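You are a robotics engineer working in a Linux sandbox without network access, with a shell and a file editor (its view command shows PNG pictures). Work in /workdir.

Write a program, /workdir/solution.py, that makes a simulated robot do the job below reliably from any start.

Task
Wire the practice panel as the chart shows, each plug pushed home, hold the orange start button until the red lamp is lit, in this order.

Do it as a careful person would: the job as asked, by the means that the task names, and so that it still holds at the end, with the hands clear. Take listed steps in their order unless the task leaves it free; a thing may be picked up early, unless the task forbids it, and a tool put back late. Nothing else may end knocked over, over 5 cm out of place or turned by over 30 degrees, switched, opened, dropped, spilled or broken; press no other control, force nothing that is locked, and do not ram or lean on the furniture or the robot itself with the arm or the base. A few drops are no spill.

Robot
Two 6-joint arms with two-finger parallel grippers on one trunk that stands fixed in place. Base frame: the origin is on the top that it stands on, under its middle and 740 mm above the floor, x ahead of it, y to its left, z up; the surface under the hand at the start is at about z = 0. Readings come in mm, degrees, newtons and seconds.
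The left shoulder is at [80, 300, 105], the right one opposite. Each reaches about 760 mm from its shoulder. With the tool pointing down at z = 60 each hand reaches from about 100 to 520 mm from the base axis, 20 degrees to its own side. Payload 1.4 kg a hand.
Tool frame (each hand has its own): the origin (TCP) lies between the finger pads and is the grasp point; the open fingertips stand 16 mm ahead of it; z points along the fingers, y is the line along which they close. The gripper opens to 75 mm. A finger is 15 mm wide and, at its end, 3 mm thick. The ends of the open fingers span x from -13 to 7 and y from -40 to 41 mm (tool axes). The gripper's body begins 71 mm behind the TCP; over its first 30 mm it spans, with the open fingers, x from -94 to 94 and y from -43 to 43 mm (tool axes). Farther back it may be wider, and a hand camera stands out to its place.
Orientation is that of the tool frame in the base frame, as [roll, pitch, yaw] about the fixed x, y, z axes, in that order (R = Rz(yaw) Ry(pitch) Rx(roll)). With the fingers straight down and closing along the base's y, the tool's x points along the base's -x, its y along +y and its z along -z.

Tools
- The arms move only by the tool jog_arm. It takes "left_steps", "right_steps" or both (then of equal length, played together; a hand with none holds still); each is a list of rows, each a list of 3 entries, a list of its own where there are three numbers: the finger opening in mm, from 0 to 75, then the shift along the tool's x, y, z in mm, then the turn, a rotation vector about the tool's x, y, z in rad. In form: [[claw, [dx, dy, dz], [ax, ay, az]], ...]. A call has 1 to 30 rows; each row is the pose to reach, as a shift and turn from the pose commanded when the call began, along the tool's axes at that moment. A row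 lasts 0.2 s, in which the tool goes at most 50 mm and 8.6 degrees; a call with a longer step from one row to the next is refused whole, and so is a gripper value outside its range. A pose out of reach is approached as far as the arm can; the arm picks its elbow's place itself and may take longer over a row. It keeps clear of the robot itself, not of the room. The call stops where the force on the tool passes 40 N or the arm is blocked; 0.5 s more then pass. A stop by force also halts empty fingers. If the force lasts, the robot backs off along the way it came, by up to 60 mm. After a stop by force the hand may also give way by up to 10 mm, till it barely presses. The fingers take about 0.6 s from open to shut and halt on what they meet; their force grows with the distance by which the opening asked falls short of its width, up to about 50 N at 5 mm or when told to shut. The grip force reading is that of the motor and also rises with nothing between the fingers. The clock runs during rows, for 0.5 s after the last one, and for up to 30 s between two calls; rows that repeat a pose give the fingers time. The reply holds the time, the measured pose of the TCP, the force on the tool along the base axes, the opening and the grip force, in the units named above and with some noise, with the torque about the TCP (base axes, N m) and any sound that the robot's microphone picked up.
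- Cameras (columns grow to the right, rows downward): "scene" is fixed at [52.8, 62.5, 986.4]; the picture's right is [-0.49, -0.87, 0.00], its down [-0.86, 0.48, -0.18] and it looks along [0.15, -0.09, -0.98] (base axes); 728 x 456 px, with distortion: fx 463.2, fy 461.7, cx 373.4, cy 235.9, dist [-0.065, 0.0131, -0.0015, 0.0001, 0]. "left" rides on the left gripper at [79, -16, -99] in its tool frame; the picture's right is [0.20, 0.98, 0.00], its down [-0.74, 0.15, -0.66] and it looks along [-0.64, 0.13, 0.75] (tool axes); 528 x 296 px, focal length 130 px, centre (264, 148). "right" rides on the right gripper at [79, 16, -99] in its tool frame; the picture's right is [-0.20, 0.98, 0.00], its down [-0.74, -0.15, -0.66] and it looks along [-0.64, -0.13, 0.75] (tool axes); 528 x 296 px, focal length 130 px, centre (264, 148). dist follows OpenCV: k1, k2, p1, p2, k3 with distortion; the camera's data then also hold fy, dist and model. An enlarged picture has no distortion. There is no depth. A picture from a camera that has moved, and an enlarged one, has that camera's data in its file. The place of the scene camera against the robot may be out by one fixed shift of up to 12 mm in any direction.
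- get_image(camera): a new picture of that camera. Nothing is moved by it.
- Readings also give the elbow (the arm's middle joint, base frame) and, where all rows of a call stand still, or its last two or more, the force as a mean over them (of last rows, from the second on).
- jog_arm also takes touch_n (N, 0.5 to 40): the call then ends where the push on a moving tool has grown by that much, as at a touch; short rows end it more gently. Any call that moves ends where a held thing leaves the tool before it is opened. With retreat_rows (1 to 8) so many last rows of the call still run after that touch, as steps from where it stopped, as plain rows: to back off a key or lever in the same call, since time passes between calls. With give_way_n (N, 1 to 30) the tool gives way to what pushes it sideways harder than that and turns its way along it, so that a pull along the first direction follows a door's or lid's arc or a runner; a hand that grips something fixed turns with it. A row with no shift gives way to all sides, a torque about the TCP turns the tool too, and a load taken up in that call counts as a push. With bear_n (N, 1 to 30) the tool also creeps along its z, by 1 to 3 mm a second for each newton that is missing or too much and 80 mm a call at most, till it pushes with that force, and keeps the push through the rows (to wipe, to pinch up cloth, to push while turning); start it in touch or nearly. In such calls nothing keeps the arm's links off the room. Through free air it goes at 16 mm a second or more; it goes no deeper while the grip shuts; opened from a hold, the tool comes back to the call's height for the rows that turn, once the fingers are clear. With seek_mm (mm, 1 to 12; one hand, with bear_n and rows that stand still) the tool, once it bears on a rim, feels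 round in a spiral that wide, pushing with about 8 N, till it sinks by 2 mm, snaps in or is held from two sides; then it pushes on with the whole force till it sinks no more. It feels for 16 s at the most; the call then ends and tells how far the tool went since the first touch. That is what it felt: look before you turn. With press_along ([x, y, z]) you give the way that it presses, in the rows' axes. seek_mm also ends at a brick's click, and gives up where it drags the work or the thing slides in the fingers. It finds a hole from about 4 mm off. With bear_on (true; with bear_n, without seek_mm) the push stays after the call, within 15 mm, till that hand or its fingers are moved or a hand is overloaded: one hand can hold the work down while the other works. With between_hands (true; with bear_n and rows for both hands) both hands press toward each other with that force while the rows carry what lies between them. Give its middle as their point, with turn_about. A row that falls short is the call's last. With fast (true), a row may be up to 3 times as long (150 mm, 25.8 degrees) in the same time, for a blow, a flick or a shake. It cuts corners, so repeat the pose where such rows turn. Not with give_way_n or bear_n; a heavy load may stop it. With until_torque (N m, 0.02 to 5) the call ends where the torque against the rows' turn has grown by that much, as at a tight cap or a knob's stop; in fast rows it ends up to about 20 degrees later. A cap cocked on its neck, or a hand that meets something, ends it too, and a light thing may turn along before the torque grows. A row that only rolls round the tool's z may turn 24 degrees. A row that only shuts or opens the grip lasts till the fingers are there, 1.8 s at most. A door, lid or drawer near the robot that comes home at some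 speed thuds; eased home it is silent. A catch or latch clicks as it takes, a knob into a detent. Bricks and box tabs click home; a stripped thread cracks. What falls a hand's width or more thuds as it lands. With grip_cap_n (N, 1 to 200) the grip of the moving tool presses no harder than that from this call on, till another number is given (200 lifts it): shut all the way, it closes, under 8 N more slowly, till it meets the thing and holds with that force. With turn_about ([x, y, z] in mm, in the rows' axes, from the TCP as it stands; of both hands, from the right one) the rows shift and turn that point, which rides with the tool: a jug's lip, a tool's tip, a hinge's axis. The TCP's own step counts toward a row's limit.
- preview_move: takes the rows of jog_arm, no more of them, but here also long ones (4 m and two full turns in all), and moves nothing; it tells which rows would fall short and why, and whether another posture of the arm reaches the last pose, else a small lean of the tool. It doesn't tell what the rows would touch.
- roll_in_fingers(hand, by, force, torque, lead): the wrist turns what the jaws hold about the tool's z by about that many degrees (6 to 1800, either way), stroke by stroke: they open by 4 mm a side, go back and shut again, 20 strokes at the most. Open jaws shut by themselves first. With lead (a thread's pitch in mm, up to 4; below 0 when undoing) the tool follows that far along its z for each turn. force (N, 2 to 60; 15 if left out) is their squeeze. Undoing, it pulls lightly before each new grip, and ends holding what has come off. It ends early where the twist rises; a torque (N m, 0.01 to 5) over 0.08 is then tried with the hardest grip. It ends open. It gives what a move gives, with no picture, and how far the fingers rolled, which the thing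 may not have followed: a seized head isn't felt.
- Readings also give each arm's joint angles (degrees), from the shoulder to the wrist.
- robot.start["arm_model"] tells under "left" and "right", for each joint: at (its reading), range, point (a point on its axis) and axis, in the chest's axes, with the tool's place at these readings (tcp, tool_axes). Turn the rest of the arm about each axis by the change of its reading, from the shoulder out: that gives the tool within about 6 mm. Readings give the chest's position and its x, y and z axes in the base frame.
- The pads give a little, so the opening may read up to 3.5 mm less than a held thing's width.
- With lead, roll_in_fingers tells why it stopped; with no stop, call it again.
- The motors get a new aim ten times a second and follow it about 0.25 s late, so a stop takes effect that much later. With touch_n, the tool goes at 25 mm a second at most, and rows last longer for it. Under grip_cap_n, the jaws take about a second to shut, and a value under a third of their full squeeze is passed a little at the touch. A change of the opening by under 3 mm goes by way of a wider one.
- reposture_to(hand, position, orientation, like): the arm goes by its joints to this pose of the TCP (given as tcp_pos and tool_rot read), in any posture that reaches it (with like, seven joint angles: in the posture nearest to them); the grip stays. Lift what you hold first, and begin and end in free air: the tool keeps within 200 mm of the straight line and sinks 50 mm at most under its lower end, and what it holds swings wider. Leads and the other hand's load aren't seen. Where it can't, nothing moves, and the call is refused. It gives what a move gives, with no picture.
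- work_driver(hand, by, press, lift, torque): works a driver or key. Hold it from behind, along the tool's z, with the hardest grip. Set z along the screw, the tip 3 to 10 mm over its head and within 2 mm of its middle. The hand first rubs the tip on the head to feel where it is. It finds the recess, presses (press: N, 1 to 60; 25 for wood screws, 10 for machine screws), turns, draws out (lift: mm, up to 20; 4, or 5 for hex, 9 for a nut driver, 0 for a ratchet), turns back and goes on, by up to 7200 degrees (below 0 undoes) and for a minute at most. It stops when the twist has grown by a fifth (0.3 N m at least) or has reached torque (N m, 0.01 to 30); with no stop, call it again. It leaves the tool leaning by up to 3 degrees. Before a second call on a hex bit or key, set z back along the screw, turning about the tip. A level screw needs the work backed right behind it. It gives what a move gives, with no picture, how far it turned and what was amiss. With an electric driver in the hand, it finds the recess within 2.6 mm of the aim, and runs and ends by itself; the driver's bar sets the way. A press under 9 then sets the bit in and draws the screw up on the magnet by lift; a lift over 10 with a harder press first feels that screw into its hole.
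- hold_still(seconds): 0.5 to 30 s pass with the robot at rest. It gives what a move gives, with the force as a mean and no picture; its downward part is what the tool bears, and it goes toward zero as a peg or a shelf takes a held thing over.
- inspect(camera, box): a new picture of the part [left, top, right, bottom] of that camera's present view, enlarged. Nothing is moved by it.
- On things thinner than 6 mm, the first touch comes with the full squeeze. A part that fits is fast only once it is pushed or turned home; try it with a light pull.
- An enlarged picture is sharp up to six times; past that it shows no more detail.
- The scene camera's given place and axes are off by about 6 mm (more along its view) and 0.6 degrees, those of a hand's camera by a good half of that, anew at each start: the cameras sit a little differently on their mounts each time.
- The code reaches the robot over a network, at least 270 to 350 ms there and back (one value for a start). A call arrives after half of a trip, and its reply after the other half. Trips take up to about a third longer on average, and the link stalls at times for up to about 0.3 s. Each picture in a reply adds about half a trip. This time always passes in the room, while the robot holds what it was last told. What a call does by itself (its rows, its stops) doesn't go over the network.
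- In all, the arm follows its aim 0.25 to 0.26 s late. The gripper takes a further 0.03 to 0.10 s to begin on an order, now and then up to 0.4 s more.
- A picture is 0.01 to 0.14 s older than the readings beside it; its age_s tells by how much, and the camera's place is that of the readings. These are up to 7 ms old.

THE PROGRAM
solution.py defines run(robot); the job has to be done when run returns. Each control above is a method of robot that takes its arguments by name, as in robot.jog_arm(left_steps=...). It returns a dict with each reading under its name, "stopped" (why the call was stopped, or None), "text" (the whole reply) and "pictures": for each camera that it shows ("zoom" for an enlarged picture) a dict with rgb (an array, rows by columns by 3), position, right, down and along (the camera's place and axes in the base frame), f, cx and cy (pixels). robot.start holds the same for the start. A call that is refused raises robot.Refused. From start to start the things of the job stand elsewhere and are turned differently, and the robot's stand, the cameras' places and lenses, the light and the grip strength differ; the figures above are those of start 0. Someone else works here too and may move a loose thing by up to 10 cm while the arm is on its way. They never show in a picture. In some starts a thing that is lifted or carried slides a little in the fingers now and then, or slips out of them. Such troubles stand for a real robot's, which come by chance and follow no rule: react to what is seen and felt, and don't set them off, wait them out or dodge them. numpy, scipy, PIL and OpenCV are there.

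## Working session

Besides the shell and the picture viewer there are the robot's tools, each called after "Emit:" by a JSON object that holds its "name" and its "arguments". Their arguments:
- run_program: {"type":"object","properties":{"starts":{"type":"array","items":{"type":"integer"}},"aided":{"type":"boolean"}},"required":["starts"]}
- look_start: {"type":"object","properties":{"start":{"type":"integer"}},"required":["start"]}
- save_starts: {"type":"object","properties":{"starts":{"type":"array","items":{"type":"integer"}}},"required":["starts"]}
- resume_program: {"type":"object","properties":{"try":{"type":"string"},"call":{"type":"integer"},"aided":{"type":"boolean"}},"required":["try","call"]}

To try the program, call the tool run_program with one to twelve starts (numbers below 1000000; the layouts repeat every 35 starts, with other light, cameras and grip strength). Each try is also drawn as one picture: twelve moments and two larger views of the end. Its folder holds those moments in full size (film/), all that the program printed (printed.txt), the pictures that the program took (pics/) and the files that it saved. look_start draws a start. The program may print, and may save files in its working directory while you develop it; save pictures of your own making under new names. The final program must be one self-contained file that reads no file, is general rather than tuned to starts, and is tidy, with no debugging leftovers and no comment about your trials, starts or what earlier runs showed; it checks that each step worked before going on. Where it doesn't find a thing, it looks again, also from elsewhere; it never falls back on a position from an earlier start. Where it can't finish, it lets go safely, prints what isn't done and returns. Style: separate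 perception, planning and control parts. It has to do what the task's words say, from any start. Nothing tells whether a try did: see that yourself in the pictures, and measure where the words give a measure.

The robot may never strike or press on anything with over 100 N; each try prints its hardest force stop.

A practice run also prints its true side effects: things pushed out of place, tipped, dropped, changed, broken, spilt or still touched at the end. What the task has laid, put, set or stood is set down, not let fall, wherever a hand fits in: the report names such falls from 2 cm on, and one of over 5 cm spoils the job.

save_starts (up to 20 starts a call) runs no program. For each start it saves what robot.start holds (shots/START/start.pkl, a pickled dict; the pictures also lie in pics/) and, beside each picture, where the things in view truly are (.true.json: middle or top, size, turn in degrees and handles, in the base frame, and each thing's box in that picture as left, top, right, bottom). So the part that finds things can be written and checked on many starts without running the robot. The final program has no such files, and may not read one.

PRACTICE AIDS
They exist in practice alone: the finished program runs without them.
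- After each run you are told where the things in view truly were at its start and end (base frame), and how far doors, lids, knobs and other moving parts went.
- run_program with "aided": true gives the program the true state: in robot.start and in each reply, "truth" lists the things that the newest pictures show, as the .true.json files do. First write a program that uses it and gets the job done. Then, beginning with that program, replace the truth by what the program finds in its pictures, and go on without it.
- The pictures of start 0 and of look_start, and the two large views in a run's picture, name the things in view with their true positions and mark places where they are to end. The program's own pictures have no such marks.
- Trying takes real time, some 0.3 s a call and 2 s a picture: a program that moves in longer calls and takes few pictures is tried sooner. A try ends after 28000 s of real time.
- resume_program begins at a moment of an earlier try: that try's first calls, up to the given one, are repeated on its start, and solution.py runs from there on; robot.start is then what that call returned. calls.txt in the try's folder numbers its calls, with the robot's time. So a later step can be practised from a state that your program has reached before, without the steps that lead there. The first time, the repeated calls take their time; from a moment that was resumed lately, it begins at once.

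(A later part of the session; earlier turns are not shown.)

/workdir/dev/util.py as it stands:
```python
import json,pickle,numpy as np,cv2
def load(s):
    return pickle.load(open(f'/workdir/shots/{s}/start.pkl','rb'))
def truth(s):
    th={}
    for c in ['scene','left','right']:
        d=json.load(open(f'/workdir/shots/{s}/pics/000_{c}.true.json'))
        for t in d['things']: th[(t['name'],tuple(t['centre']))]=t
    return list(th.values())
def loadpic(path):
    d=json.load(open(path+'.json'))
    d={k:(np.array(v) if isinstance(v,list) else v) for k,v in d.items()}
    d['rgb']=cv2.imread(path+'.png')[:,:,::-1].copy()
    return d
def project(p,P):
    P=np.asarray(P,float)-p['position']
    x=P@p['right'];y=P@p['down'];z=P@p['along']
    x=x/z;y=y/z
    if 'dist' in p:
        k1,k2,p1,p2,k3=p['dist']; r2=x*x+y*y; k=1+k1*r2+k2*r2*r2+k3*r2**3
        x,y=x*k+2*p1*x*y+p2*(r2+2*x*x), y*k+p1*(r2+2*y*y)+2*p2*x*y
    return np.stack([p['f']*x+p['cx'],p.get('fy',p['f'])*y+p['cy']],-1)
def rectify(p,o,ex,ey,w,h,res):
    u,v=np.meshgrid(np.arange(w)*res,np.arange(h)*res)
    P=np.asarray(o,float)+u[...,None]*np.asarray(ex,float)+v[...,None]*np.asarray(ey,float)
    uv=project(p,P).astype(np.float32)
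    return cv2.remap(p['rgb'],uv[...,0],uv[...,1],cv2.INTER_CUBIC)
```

```bash
cd /workdir && ls -la . src dev runs && wc -l src/*.py
```

```text
.:
total 40
drwxr-xr-x  8 agent agent 4096 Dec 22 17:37 .
drwxr-xr-x 22 root  root  4096 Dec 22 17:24 ..
drwxr-xr-x  3 agent agent 4096 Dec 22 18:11 dev
drwxr-xr-x  2 agent agent 4096 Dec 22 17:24 pics
drwxr-xr-x 15 agent agent 4096 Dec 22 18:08 runs
drwxr-xr-x 37 agent agent 4096 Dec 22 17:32 shots
-rw-r--r--  1 agent agent 1277 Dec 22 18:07 solution.py
drwxr-xr-x  3 agent agent 4096 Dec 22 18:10 src
drwxr-xr-x  3 agent agent 4096 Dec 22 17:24 start0

dev:
total 20704
drwxr-xr-x 3 agent agent    4096 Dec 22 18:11 .
drwxr-xr-x 8 agent agent    4096 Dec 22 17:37 ..
drwxr-xr-x 2 agent agent    4096 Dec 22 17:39 __pycache__
-rw-r--r-- 1 agent agent    2473 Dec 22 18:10 ba.py
-rw-r--r-- 1 agent agent   46126 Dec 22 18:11 cams.pkl
-rw-r--r-- 1 agent agent    1391 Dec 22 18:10 chart.py
-rw-r--r-- 1 agent agent    2373 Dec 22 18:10 err.py
-rw-r--r-- 1 agent agent    1185 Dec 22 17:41 mont.py
-rw-r--r-- 1 agent agent 2572710 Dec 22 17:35 rect.png
-rw-r--r-- 1 agent agent     727 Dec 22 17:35 rect.py
-rw-r--r-- 1 agent agent 1344148 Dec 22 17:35 rect6.png
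-rw-r--r-- 1 agent agent     441 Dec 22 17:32 sheet.py
-rw-r--r-- 1 agent agent 2810127 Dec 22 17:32 sheet0.png
-rw-r--r-- 1 agent agent 2912989 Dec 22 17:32 sheet1.png
-rw-r--r-- 1 agent agent 2891894 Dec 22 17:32 sheet2.png
-rw-r--r-- 1 agent agent 2815841 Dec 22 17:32 sheet3.png
-rw-r--r-- 1 agent agent 2893056 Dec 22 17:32 sheet4.png
-rw-r--r-- 1 agent agent 2362626 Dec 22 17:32 sheet5.png
-rw-r--r-- 1 agent agent    1134 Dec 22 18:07 t1.py
-rw-r--r-- 1 agent agent     930 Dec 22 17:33 tab.py
-rw-r--r-- 1 agent agent     819 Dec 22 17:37 tk.py
-rw-r--r-- 1 agent agent    1182 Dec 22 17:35 util.py
-rw-r--r-- 1 agent agent  468725 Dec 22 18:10 v.png

runs:
total 60
drwxr-xr-x 15 agent agent 4096 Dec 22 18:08 .
drwxr-xr-x  8 agent agent 4096 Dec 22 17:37 ..
drwxr-xr-x  4 agent agent 4096 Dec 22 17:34 003_start6
drwxr-xr-x  4 agent agent 4096 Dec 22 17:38 004_start6
drwxr-xr-x  4 agent agent 4096 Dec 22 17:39 005_start14
drwxr-xr-x  4 agent agent 4096 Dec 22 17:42 006_start34
drwxr-xr-x  4 agent agent 4096 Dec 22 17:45 007_start34
drwxr-xr-x  4 agent agent 4096 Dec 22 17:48 008_start34
drwxr-xr-x  4 agent agent 4096 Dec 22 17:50 009_start34
drwxr-xr-x  4 agent agent 4096 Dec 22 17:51 010_start34
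drwxr-xr-x  4 agent agent 4096 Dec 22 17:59 011_start34
drwxr-xr-x  4 agent agent 4096 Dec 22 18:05 012_start15
drwxr-xr-x  4 agent agent 4096 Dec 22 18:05 012_start33
drwxr-xr-x  4 agent agent 4096 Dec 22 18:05 012_start8
drwxr-xr-x  4 agent agent 4096 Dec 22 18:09 013_start10

src:
total 40
drwxr-xr-x 3 agent agent  4096 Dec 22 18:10 .
drwxr-xr-x 8 agent agent  4096 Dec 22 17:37 ..
drwxr-xr-x 2 agent agent  4096 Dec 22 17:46 __pycache__
-rw-r--r-- 1 agent agent  4943 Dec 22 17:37 kin.py
-rw-r--r-- 1 agent agent 15412 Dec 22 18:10 vis.py
-rw-r--r-- 1 agent agent  3306 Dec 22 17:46 xlib.py
  120 src/kin.py
  270 src/vis.py
   63 src/xlib.py
  453 total
```

```bash
cd /workdir && cat src/kin.py src/xlib.py
```

```text
import numpy as np
from scipy.spatial.transform import Rotation

UP = np.array([0.0, 0.0, 1.0])


def unit(v):
    v = np.asarray(v, float)
    return v / np.maximum(np.linalg.norm(v, axis=-1, keepdims=True), 1e-12)


def turn(axis, degrees):
    return Rotation.from_rotvec(unit(axis) * np.radians(degrees)).as_matrix()


def rotvec(R):
    return Rotation.from_matrix(R).as_rotvec()


def from_rotvec(v):
    return Rotation.from_rotvec(v).as_matrix()


def pose(R, p):
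    T = np.eye(4)
    T[:3, :3], T[:3, 3] = R, p
    return T


def inv(T):
    return pose(T[:3, :3].T, -T[:3, :3].T @ T[:3, 3])


def apply(T, points):
    return np.asarray(points, float) @ T[:3, :3].T + T[:3, 3]


def angle_between(a, b):
    return float(np.degrees(np.arccos(np.clip(unit(a) @ unit(b), -1, 1))))


def pose_gap(A, B):
    """Distance (mm) and angle (degrees) between two poses."""
    return (float(np.linalg.norm(A[:3, 3] - B[:3, 3])),
            float(np.degrees(np.linalg.norm(rotvec(A[:3, :3].T @ B[:3, :3])))))


def blend(A, B, t):
    R = A[:3, :3] @ from_rotvec(t * rotvec(A[:3, :3].T @ B[:3, :3]))
    return pose(R, (1 - t) * A[:3, 3] + t * B[:3, 3])


def shifted(T, offset):
    return pose(T[:3, :3], T[:3, 3] + np.asarray(offset, float))


class Kinematics:
    """Closed-form kinematics of one arm, from the robot's own description of its joints.

    Joints (degrees): swing, shoulder, elbow, wrist pitch, wrist yaw, roll."""

    USED = [0, 1, 3, 4, 5, 6]

    def __init__(self, model, chest):
        pick = lambda key: np.array(model[key], float)[self.USED]
        self.at, self.limits = pick('at'), pick('range')
        self.points, self.axes = pick('point') + chest, unit(pick('axis'))
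        u, _, vt = np.linalg.svd(np.array(model['tool_axes'], float).T)
        self.home = pose(u @ vt, np.array(model['tcp']) + chest)
        self.base = self.points[0]
        yaw_point, roll_point, roll_axis = self.points[4], self.points[5], self.axes[5]
        wrist = roll_point + roll_axis * ((yaw_point - roll_point) @ roll_axis)
        self.wrist_in_tool = apply(inv(self.home), wrist)
        swing = np.arctan2(*(wrist - self.base)[1::-1])
        ahead = np.array([np.cos(swing), np.sin(swing), 0])
        flat = lambda p: np.array([(p - self.base) @ ahead, p[2]])
        self.shoulder = flat(self.points[1])
        self.upper = np.linalg.norm(flat(self.points[2]) - self.shoulder)
        self.fore = np.linalg.norm(flat(self.points[3]) - flat(self.points[2]))
        self.neck = np.linalg.norm(flat(wrist) - flat(self.points[3]))
        self.signs = np.array([np.sign(self.axes[0, 2]), 1, 1, 1,
                               np.sign(self.axes[4] @ -self.home[:3, 0]), np.sign(roll_axis @ self.home[:3, 2])])
        self.zero = np.zeros(6)
        self.zero = self.at - self.solve(self.home)[0]

    def forward(self, q):
        T = np.eye(4)
        for point, axis, change in zip(self.points, self.axes, q - self.at):
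            R = turn(axis, change)
            T = T @ pose(R, point - R @ point)
        return T @ self.home

    def solve(self, T):
        """Joint angles for tool poses (..., 4, 4), their least margin to a limit, and the arm's skeleton."""
        R, p = T[..., :3, :3], T[..., :3, 3]
        wrist = p + R @ self.wrist_in_tool
        swing = np.arctan2(wrist[..., 1] - self.base[1], wrist[..., 0] - self.base[0])
        ahead = np.stack([np.cos(swing), np.sin(swing), 0 * swing], -1)
        left = np.cross(UP, ahead)
        dot = lambda a, b: (a * b).sum(-1)
        x, y, z = R[..., 0], R[..., 1], R[..., 2]
        pitch = np.arctan2(dot(z, ahead), z[..., 2]) % (2 * np.pi)
        yaw = np.arcsin(np.clip(dot(z, left), -1, 1))
        roll = np.arctan2(dot(x, left), dot(y, left))
        r = dot(wrist - self.base, ahead) - self.neck * np.sin(pitch) - self.shoulder[0]
        h = wrist[..., 2] - self.neck * np.cos(pitch) - self.shoulder[1]
        span = np.hypot(r, h)
        cosine = lambda a, b, c: np.arccos(np.clip((a * a + b * b - c * c) / (2 * a * b), -1, 1))
        shoulder = np.arctan2(r, h) - cosine(self.upper, span, self.fore)
        elbow = np.pi - cosine(self.upper, self.fore, span)
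        q = np.degrees(np.stack([swing, shoulder, elbow, pitch - shoulder - elbow, yaw, roll], -1))
        q = q * self.signs + self.zero
        margin = np.minimum(q - self.limits[:, 0], self.limits[:, 1] - q).min(-1)
        margin = np.minimum(margin, (self.upper + self.fore - 10 - span) / 2)
        lift = lambda a, b: self.base * [1, 1, 0] + ahead * a[..., None] + UP * b[..., None]
        skeleton = np.stack([lift(self.shoulder[0] + 0 * r, self.shoulder[1] + 0 * r),
                             lift(self.shoulder[0] + self.upper * np.sin(shoulder),
                                  self.shoulder[1] + self.upper * np.cos(shoulder)),
                             lift(self.shoulder[0] + r, self.shoulder[1] + h), wrist], -2)
        return q, margin, skeleton
import sys,pickle,time; sys.path.insert(0,'/workdir/dev')
from kin import *
np.set_printoptions(precision=1,suppress=True,linewidth=200)
DOWN=np.diag([-1.,1,-1])
def tool(az,tilt,roll=0):
    """fingers tilted outward by tilt along azimuth az"""
    return turn(UP,az)@turn([0,1,0],-tilt)@DOWN@turn(UP,roll)
class X:
    def __init__(s,robot,h):
        s.r=robot;s.h=h;s.log=[]
        st=robot.start
        am=st.get('arm_model') or pickle.load(open('/workdir/shots/6/start.pkl','rb'))['arm_model']
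        s.k=Kinematics(am[h],np.array([0,0,105.]))
        if h+'_tcp_pos' not in st: st=robot.hold_still(seconds=0.5)
        s.take(st); s.C=s.T.copy(); s.claw=min(75,max(0,s.gap))
    def take(s,r):
        h=s.h; s.rep=r
        s.T=pose(Rotation.from_euler('xyz',r[h+'_tool_rot'],degrees=True).as_matrix(),r[h+'_tcp_pos'])
        s.q=np.array(r[h+'_joint angles'])[Kinematics.USED]; s.F=np.array(r[h+'_contact_force']); s.gap=r[h+'_finger_gap']; s.grip=r[h+'_grasp_force']
        s.M=np.array(r[h+'_torque'])
    def send(s,Ts,claw=None,**kw):
        if claw is not None: s.claw=claw
        for i in range(0,len(Ts),30):
            part=Ts[i:i+30]; rows=[]
            for T in part:
                D=inv(s.C)@T; rows.append([float(s.claw),D[:3,3].tolist(),rotvec(D[:3,:3]).tolist()])
            r=s.r.jog_arm(**{s.h+'_steps':rows},**kw); s.take(r); s.C=part[-1].copy()
            extra=[l for l in r['text'].split('\n') if not l.startswith(('left_','right_','time','chest')) and 'joints allow' not in l]
            if extra or r['stopped']: print('   !',r['stopped'],extra)
            if r['stopped']: s.C=s.T.copy(); break
        return r
    def line(s,T,mm=40,deg=7,hold=1,**kw):
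        d,a=pose_gap(s.C,T); n=int(max(1,np.ceil(d/mm),np.ceil(a/deg)))
        return s.send([blend(s.C,T,(i+1)/n) for i in range(n)]+[T]*hold,**kw)
    def joint(s,T,mm=40,deg=7,hold=1,**kw):
        q0=s.k.solve(s.C)[0]; q1,m,_=s.k.solve(T)
        if m<0: print('infeasible',q1,m)
        n=1
        while True:
            Ts=[s.k.forward(q0+(q1-q0)*i/n) for i in range(n+1)]
            g=np.array([pose_gap(a,b) for a,b in zip(Ts,Ts[1:])]).max(0)
            if g[0]<mm and g[1]<deg: break
            n+=1
        return s.send(Ts[1:]+[T]*hold,**kw)
    def show(s,tag=''):
        print(tag,s.h,'t',s.rep['time'],'p',s.T[:3,3],'dp',s.T[:3,3]-s.C[:3,3],'dq',np.round(s.q-s.k.solve(s.C)[0],2).tolist(),'F',s.F,'gap',s.gap,s.grip)
    def zoom_at(s,P,z=6,cam=None):
        pass
from util import *
def plugs(r,c): return [t for t in r['truth'] if t['name']==c+' plug']
def zoom(robot,cam,A,P,w=88):
    s=1 if cam=='left' else -1
    Cp=apply(A.T,[79,-16*s,-99]); Rr=A.T[:3,:3]
    pic=dict(position=Cp,right=Rr@[0.2*s,0.98,0],down=Rr@[-0.74,0.15*s,-0.66],along=Rr@[-0.64,0.13*s,0.75],f=129.7,cx=264,cy=148)
    c=project(pic,P); h=w*296/528
    return robot.inspect(camera=cam,box=[int(max(0,c[0]-w/2)),int(max(0,c[1]-h/2)),int(min(528,c[0]+w/2)),int(min(296,c[1]+h/2))])
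def brief(ts): return [(t['centre'],t['yaw'],t['tilt']) for t in ts]
def jac(k,q):
    T=k.forward(q); J=np.zeros((6,6))
    for j in range(6):
        dq=np.zeros(6); dq[j]=0.01; T2=k.forward(q+dq)
        J[:3,j]=(T2[:3,3]-T[:3,3])/1000/np.radians(0.01); J[3:,j]=rotvec(T2[:3,:3]@T[:3,:3].T)/np.radians(0.01)
    return J
```

```bash
cd /workdir && cat src/vis.py; cat dev/util.py dev/mont.py; nproc; free -g
```

```text
from kin import *
import cv2
from scipy.optimize import least_squares


class View:
    """A picture as a pinhole camera with a pose (columns: right, down, along)."""

    def __init__(self, picture):
        self.rgb = np.ascontiguousarray(picture['rgb'], np.uint8)
        self.f = float(picture['f'])
        self.centre = np.array([picture['cx'], picture['cy']], float) - 0.5
        if 'dist' in picture:
            matrix = lambda fy: np.array([[self.f, 0, self.centre[0]], [0, fy, self.centre[1]], [0, 0, 1]])
            self.rgb = cv2.undistort(self.rgb, matrix(picture['fy']), np.array(picture['dist']), None, matrix(self.f))
        u, _, vt = np.linalg.svd(np.array([picture[k] for k in ('right', 'down', 'along')], float).T)
        self.read = pose(u @ vt, picture['position'])
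        self.pose = self.read.copy()
        self.size = np.array(self.rgb.shape[1::-1])

    @property
    def eye(self):
        return self.pose[:3, 3]

    def project(self, points, camera=None):
        camera = self.pose if camera is None else camera
        p = (np.asarray(points, float) - camera[:3, 3]) @ camera[:3, :3]
        return self.f * p[..., :2] / np.maximum(p[..., 2:], 1e-3) + self.centre

    def rays(self, pixels):
        xy = (np.asarray(pixels, float) - self.centre) / self.f
        return unit(np.concatenate([xy, np.ones_like(xy[..., :1])], -1)) @ self.pose[:3, :3].T

    def on_level(self, pixels, z):
        rays = self.rays(pixels)
        return self.eye + rays * ((z - self.eye[2]) / np.minimum(rays[..., 2], -1e-3))[..., None]

    def shows(self, pixels, border=1):
        return ((pixels >= border) & (pixels <= self.size - 1 - border)).all(-1)

    def sample(self, pixels, image=None):
        image = self.rgb if image is None else image
        flat = np.clip(np.asarray(pixels, np.float32).reshape(-1, 2), -9, 9999)
        grid = np.resize(flat, (len(flat) // 1024 + 1, 1024, 2))
        values = cv2.remap(image, grid, None, cv2.INTER_LINEAR, borderMode=cv2.BORDER_REPLICATE)
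        return values.reshape(-1, *image.shape[2:])[:len(flat)].reshape(*np.shape(pixels)[:-1], *image.shape[2:])


def nudged(T, change):
    """T turned about its own origin by change[:3] (rad) and shifted by change[3:]."""
    return pose(from_rotvec(change[:3]) @ T[:3, :3], T[:3, 3] + change[3:])


def colour_name(rgb, white):
    r, g, b = np.asarray(rgb, float) / np.maximum(white, 1)
    top, low = max(r, g, b), min(r, g, b)
    if top - low < 0.14 or top - low < 0.3 * top:
        return 'dark' if top < 0.75 else 'white'
    hue = np.degrees(np.arctan2(np.sqrt(3) * (g - b), 2 * r - g - b)) % 360
    names = [(13, 'red'), (37, 'orange'), (75, 'yellow'), (175, 'green'), (207, 'cyan'), (290, 'blue'), (361, 'red')]
    return next(name for limit, name in names if hue < limit)


def find_spots(view):
    """Compact dark or coloured spots on a white ground: (pixel, radius, colour name)."""
    grey = view.rgb.min(2)
    found = []
    for level in range(36, 215, 16):
        contours, _ = cv2.findContours((grey < level).astype(np.uint8), cv2.RETR_LIST, cv2.CHAIN_APPROX_NONE)
        for contour in contours:
            if not 6 <= len(contour) <= 900 or cv2.contourArea(contour, True) > 0:
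                continue
            x, y, w, h = cv2.boundingRect(contour)
            if x == 0 or y == 0 or x + w >= view.size[0] or y + h >= view.size[1] or min(w, h) < 2:
                continue
            mask = cv2.drawContours(np.zeros((h, w), np.uint8), [contour - [x, y]], 0, 1, -1)
            m = cv2.moments(mask, True)
            spread = np.array([[m['mu20'], m['mu11']], [m['mu11'], m['mu02']]]) / m['m00'] + np.eye(2) / 12
            values, axes = np.linalg.eigh(spread)
            radii = 2 * np.sqrt(values)
            if m['m00'] < 0.9 * np.pi * radii.prod() or radii[1] > 6 * radii[0]:
                continue
            middle = np.array([x + m['m10'] / m['m00'], y + m['m01'] / m['m00']])
            outside = view.sample(middle + (CIRCLE * (1.3 * radii + 1.5)) @ axes.T).astype(float)
            inside = np.median(view.sample(middle + (CIRCLE * 0.62 * radii) @ axes.T), 0)
            white = np.median(outside[np.argsort(outside.min(1))[len(CIRCLE) // 3:]], 0)
            if white.min() < 0.78 * white.max() or inside.min() > 0.72 * white.min():
                continue
            off_middle = abs(level - (inside.min() + white.min()) / 2)
            found.append((off_middle, middle, np.sqrt(radii.prod()), colour_name(inside, white)))
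    spots = []
    for _, middle, radius, name in sorted(found, key=lambda s: s[0]):
        if all(np.hypot(*(middle - other)) > 0.7 * min(radius, r) + 0.5 or max(radius, r) > 1.8 * min(radius, r)
               for other, r, _ in spots):
            spots.append((middle, radius, name))
    return spots


CIRCLE = np.stack([np.cos(np.arange(16) * np.pi / 8), np.sin(np.arange(16) * np.pi / 8)], 1)

# The panel's frame: origin on the table under its middle, x away from the operator, y to the left.
PANEL_HALF, PANEL_TOP, SOCKET_TOP, SOCKET_RADIUS = np.array([85.0, 150.0]), 52.0, 54.3, 7.5
SOCKETS = {'+24 V': (12, 122), '0 V': (-48, 122), 'FUSE 1': (12, 76), 'FUSE 2': (-48, 76),
           'JOG 13': (-8, 27), 'JOG 14': (-52, 27), 'START 13': (-8, -25), 'START 14': (-52, -25),
           'RUN X1': (-8, -75), 'RUN X2': (-52, -75), 'READY X1': (-8, -122), 'READY X2': (-52, -122)}
# name: x, y, radius, foot, top, colour
FITTINGS = {'fuse': (48, 76, 8, 52, 62, 'dark'), 'jog': (48, 27, 13.5, 58, 66, 'orange'),
            'start': (48, -25, 13.5, 58, 66, 'orange'), 'run': (48, -75, 14.2, 52, 62, 'red'),
            'ready': (48, -122, 14.2, 52, 62, 'green'), 'supply': (48, 122, 17, 52, 52, 'cyan')}
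ROUND_PARTS = {**{name: (x, y, SOCKET_RADIUS, PANEL_TOP, SOCKET_TOP, {'+24 V': 'red', '0 V': 'blue'}.get(name, 'dark'))
                  for name, (x, y) in SOCKETS.items()}, **FITTINGS}


class Board:
    """A flat pattern of spots: their places in its own frame, radii, colours, and its face's normal."""

    def __init__(self, points, radii, colours, normal):
        self.points, self.radii = np.array(points, float), np.array(radii, float)
        self.colours, self.normal = np.array(colours), np.array(normal, float)

    def match(self, view, spots, place, camera, slack):
        """Pairs (part, spot) that agree in colour, size and position; slack is in mm at the board."""
        points = apply(place, self.points)
        local = apply(inv(camera), points)
        distance = np.linalg.norm(local, axis=1)
        seen = unit(np.c_[(spots['pixels'] - view.centre) / view.f, np.ones(len(spots['radii']))])
        miss = np.linalg.norm(unit(local)[:, None] - seen, axis=2) * distance[:, None]
        slant = np.abs(unit(points - camera[:3, 3]) @ (place[:3, :3] @ self.normal))
        radius = self.radii * view.f / distance * np.sqrt((slant + 0.15) / np.maximum(unit(local)[:, 2], 0.1) ** 3)
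        ratio = (spots['radii'] + 0.5) / (radius[:, None] + 0.5)
        miss[(self.colours[:, None] != spots['colours']) | (ratio < 0.62) | (ratio > 1.45)] = np.inf
        nearest = miss.argmin(1)
        parts = np.flatnonzero((miss.min(1) < slack) & (miss.argmin(0)[nearest] == np.arange(len(points))))
        return parts, nearest[parts], float(np.sum(1 - 0.6 * miss[parts, nearest[parts]] / slack))

    def fit_camera(self, view, spots, place, camera, slack, doubt):
        """The camera pose near view.pose (doubt: degrees, mm) that explains the spots best."""
        weights = np.repeat([1 / np.radians(doubt[0]), 1 / doubt[1]], 3)
        change = np.r_[rotvec(camera[:3, :3] @ view.pose[:3, :3].T), camera[:3, 3] - view.eye]
        for factor in (1.0, 0.6):
            parts, hits, _ = self.match(view, spots, place, nudged(view.pose, change), slack * factor)
            points, noise = apply(place, self.points[parts]), 0.3 + 0.04 * spots['radii'][hits, None]

            def errors(c):
                miss = (view.project(points, nudged(view.pose, c)) - spots['pixels'][hits]) / noise
                return np.r_[miss.ravel(), c * weights]
            change = least_squares(errors, change, loss='soft_l1', x_scale=1 / weights, max_nfev=25).x
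        camera = nudged(view.pose, change)
        return camera, self.match(view, spots, place, camera, slack * 0.4)[2]

    def search(self, view, spots):
        """Where the board stands on the table, from a camera whose pose is roughly known; or None."""
        tries = []
        options = [(i, view.on_level(spots['pixels'][j], self.points[i, 2])[:2])
                   for i, j in zip(*np.nonzero(self.colours[:, None] == spots['colours'])) if self.colours[i] != 'dark']
        for a, (i, p) in enumerate(options):
            for k, q in options[:a]:
                model = self.points[k, :2] - self.points[i, :2]
                if np.hypot(*model) < 40 or not 0.85 < np.hypot(*(q - p)) / np.hypot(*model) < 1.18:
                    continue
                R = turn(UP, np.degrees(np.arctan2(*(q - p)[::-1]) - np.arctan2(*model[::-1])))
                place = pose(R, np.r_[(p + q) / 2, 0] - R @ ((self.points[i] + self.points[k]) / 2 * [1, 1, 0]))
                tries.append((self.match(view, spots, place, view.pose, 14)[2], place))
        results = [(*self.fit_camera(view, spots, place, view.pose, 14, view.doubt), place)
                   for _, place in sorted(tries, key=lambda t: -t[0])[:4]]
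        return max(results, key=lambda r: r[1], default=(None, 0, None))

    def locate_camera(self, view, spots, place):
        """The camera's true pose from the board at a known place, and how many spots agree."""
        reach = 15 + 2.5 * np.radians(view.doubt[0]) * np.linalg.norm(place[:3, 3] - view.eye)
        points = apply(place, self.points)
        model, seen = unit(points - view.eye), view.rays(spots['pixels'])
        near = np.linalg.norm(model[:, None] - seen, axis=2) * np.linalg.norm(points - view.eye, axis=1)[:, None]
        tries = []
        for i, j in zip(*np.nonzero((near < reach) & (self.colours[:, None] == spots['colours']))):
            camera = nudged(view.pose, np.r_[np.cross(seen[j], model[i]), 0, 0, 0])
            tries.append((self.match(view, spots, place, camera, 16)[2], camera))
        results = [self.fit_camera(view, spots, place, camera, 16, view.doubt)
                   for _, camera in sorted(tries, key=lambda t: -t[0])[:3]]
        return max(results, key=lambda r: r[1], default=(None, 0))


def spot_table(view):
    spots = find_spots(view) or [(np.full(2, -999.0), 1.0, 'none')]
    return dict(zip(('pixels', 'radii', 'colours'), map(np.array, zip(*spots))))


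PANEL = Board([(x, y, (foot + top) / 2) for x, y, _, foot, top, _ in ROUND_PARTS.values()],
              [part[2] for part in ROUND_PARTS.values()], [part[5] for part in ROUND_PARTS.values()], UP)


def find_edges(view, image, pixels, normals, reach):
    """Where image rises most steeply along each normal, within reach pixels: offsets and steps."""
    steps = np.arange(-reach - 1.5, reach + 1.75, 0.5)
    along = np.stack([-normals[:, 1], normals[:, 0]], 1)
    profile = sum(view.sample(pixels[:, None] + k * along[:, None] + steps[:, None] * normals[:, None], image)
                  for k in (-0.7, 0, 0.7)) / 3
    rise = profile[:, 4:] - profile[:, :-4]
    best = (rise[:, 1:-1] * (1 - 0.4 * (steps[3:-3] / (reach + 1)) ** 2)).argmax(1) + 1
    before, peak, after = (rise[np.arange(len(best)), best + k] for k in (-1, 0, 1))
    fraction = np.clip(0.5 * (after - before) / np.maximum(2 * peak - before - after, 1e-6), -1, 1)
    is_peak = (peak >= before) & (peak >= after) & view.shows(pixels, 2)
    return steps[best + 2] + 0.5 * fraction, peak * is_peak


def edge_normals(view, points, tangents, outwards, camera=None):
    """Pixels of points on an outline and the outline's unit normals in the picture."""
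    pixels = view.project(points, camera)
    along = unit(view.project(points + 0.05 * tangents, camera) - pixels)
    normals = np.stack([along[:, 1], -along[:, 0]], 1)
    side = ((view.project(points + 0.05 * outwards, camera) - pixels) * normals).sum(1)
    return pixels, normals * np.where(side < 0, -1, 1)[:, None]


def round_outline(part, eye, count=28):
    """Silhouette of an upright disc: points, tangents, outward directions, and which face the eye."""
    x, y, radius, foot, top = part[:5]
    angles = np.arange(count) * 2 * np.pi / count
    out = np.stack([np.cos(angles), np.sin(angles), 0 * angles], 1)
    near = out[:, :2] @ (eye[:2] - [x, y]) > radius
    return np.array([x, y, 0]) + radius * out + np.where(near, foot, top)[:, None] * UP, np.cross(UP, out), out, near


def square_outline(middle, half, count):
    sides = []
    for out in np.array([[1.0, 0, 0], [-1, 0, 0], [0, 1, 0], [0, -1, 0]]):
        along = np.cross(UP, out)
        points = middle + (out + np.linspace(-0.85, 0.85, count)[:, None] * along) * np.r_[half, 0]
        sides.append((points, np.tile(along, (count, 1)), np.tile(out, (count, 1))))
    return tuple(map(np.concatenate, zip(*sides)))


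def panel_outline(eye, skip=()):
    """The panel's dark-to-light edges as seen from eye (all in the panel's frame)."""
    pieces = [round_outline(ROUND_PARTS[name], eye)[:3] for name in SOCKETS if name not in skip]
    for name in ('fuse', 'run', 'ready'):
        *outline, near = round_outline(ROUND_PARTS[name], eye)
        pieces.append(tuple(a[near] for a in outline))
    pieces.append(square_outline(np.array([*FITTINGS['supply'][:2], PANEL_TOP]), [15, 15], 6))
    points, tangents, outwards = square_outline(PANEL_TOP * UP, PANEL_HALF, 16)
    pieces.append((points, tangents, -outwards))
    return tuple(map(np.concatenate, zip(*pieces)))


def refine_on_panel(view, place, camera, skip=(), reaches=(2.0, 1.0), doubt=(3.0, 10.0)):
    """Sharpen a camera pose on the panel's edges (reaches in mm). Gives the pose and the count of edges that fit."""
    image = np.log(view.rgb.min(2).astype(np.float32) + 20)
    weights = np.repeat([1 / np.radians(doubt[0]), 1 / doubt[1]], 3)
    start, change, fitting = camera, np.zeros(6), 0
    for reach in reaches:
        points, tangents, outwards = panel_outline(apply(inv(place), camera[:3, 3]), skip)
        points, tangents, outwards = apply(place, points), tangents @ place[:3, :3].T, outwards @ place[:3, :3].T
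        pixels, normals = edge_normals(view, points, tangents, outwards, camera)
        keep = view.shows(pixels, 3) & ((points - camera[:3, 3]) @ camera[:3, 2] > 15)
        if keep.sum() < 20:
            return camera, 0
        scale = view.f / np.median(np.linalg.norm(points[keep] - camera[:3, 3], axis=1))
        offsets, steps = find_edges(view, image, pixels[keep], normals[keep], np.ceil(1 + reach * scale))
        good = np.flatnonzero(keep)[steps > 0.15]
        points, normals = points[good], normals[good]
        targets = pixels[good] + offsets[steps > 0.15, None] * normals
        noise = 0.25 + 0.08 * scale

        def errors(c):
            return np.r_[((view.project(points, nudged(start, c)) - targets) * normals).sum(1) / noise, c * weights]
        result = least_squares(errors, change, loss='cauchy', x_scale=1 / weights, max_nfev=20)
        change, fitting = result.x, int((np.abs(result.fun[:-6]) < 2).sum())
        camera = nudged(start, change)
        view.last = (points, normals, targets, result.fun[:-6])
    return camera, fitting
import json,pickle,numpy as np,cv2
def load(s):
    return pickle.load(open(f'/workdir/shots/{s}/start.pkl','rb'))
def truth(s):
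    th={}
    for c in ['scene','left','right']:
        d=json.load(open(f'/workdir/shots/{s}/pics/000_{c}.true.json'))
        for t in d['things']: th[(t['name'],tuple(t['centre']))]=t
    return list(th.values())
def loadpic(path):
    d=json.load(open(path+'.json'))
    d={k:(np.array(v) if isinstance(v,list) else v) for k,v in d.items()}
    d['rgb']=cv2.imread(path+'.png')[:,:,::-1].copy()
    return d
def project(p,P):
    P=np.asarray(P,float)-p['position']
    x=P@p['right'];y=P@p['down'];z=P@p['along']
    x=x/z;y=y/z
    if 'dist' in p:
        k1,k2,p1,p2,k3=p['dist']; r2=x*x+y*y; k=1+k1*r2+k2*r2*r2+k3*r2**3
        x,y=x*k+2*p1*x*y+p2*(r2+2*x*x), y*k+p1*(r2+2*y*y)+2*p2*x*y
    return np.stack([p['f']*x+p['cx'],p.get('fy',p['f'])*y+p['cy']],-1)
def rectify(p,o,ex,ey,w,h,res):
    u,v=np.meshgrid(np.arange(w)*res,np.arange(h)*res)
    P=np.asarray(o,float)+u[...,None]*np.asarray(ex,float)+v[...,None]*np.asarray(ey,float)
    uv=project(p,P).astype(np.float32)
    return cv2.remap(p['rgb'],uv[...,0],uv[...,1],cv2.INTER_CUBIC)
import sys,glob,cv2,numpy as np,os
# mont.py rundir cols [first] [last] : montage of the program's pictures
d=sorted(glob.glob('/workdir/runs/%s*'%sys.argv[1]))[-1]; cols=int(sys.argv[2])
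f=sorted(glob.glob(d+'/pics/*.png'),key=lambda x:int(os.path.basename(x).split('_')[0]))
if len(sys.argv)>3 and ',' in sys.argv[3]:
    w=[int(x) for x in sys.argv[3].split(',') if x]; f=[x for x in f if int(os.path.basename(x).split('_')[0]) in w]
else:
    a=int(sys.argv[3]) if len(sys.argv)>3 else 1; b=int(sys.argv[4]) if len(sys.argv)>4 else 99999
    f=[x for x in f if a<=int(os.path.basename(x).split('_')[0])<=b]
W=min(728,1500//cols);H=W*296//528
ims=[]
for x in f:
    im=cv2.imread(x); s=min(W/im.shape[1],H/im.shape[0]); im=cv2.resize(im,None,fx=s,fy=s,interpolation=cv2.INTER_AREA)
    if im.shape[1]>W-4 and 'scene' not in x and os.environ.get('FLIP','1')=='1': im=im[::-1,::-1]
    o=np.zeros((H,W,3),np.uint8); o[:im.shape[0],:im.shape[1]]=im[:H,:W]; cv2.putText(o,os.path.basename(x)[:-4],(3,14),0,0.5,(255,0,255),1); ims.append(o)
while len(ims)%cols: ims.append(ims[0]*0)
cv2.imwrite('/workdir/dev/v.png',np.vstack([np.hstack(ims[i:i+cols]) for i in range(0,len(ims),cols)]))
2
               total        used        free      shared  buff/cache   available
Mem:               3           0           3           0           0           3
Swap:              0           0           0
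```

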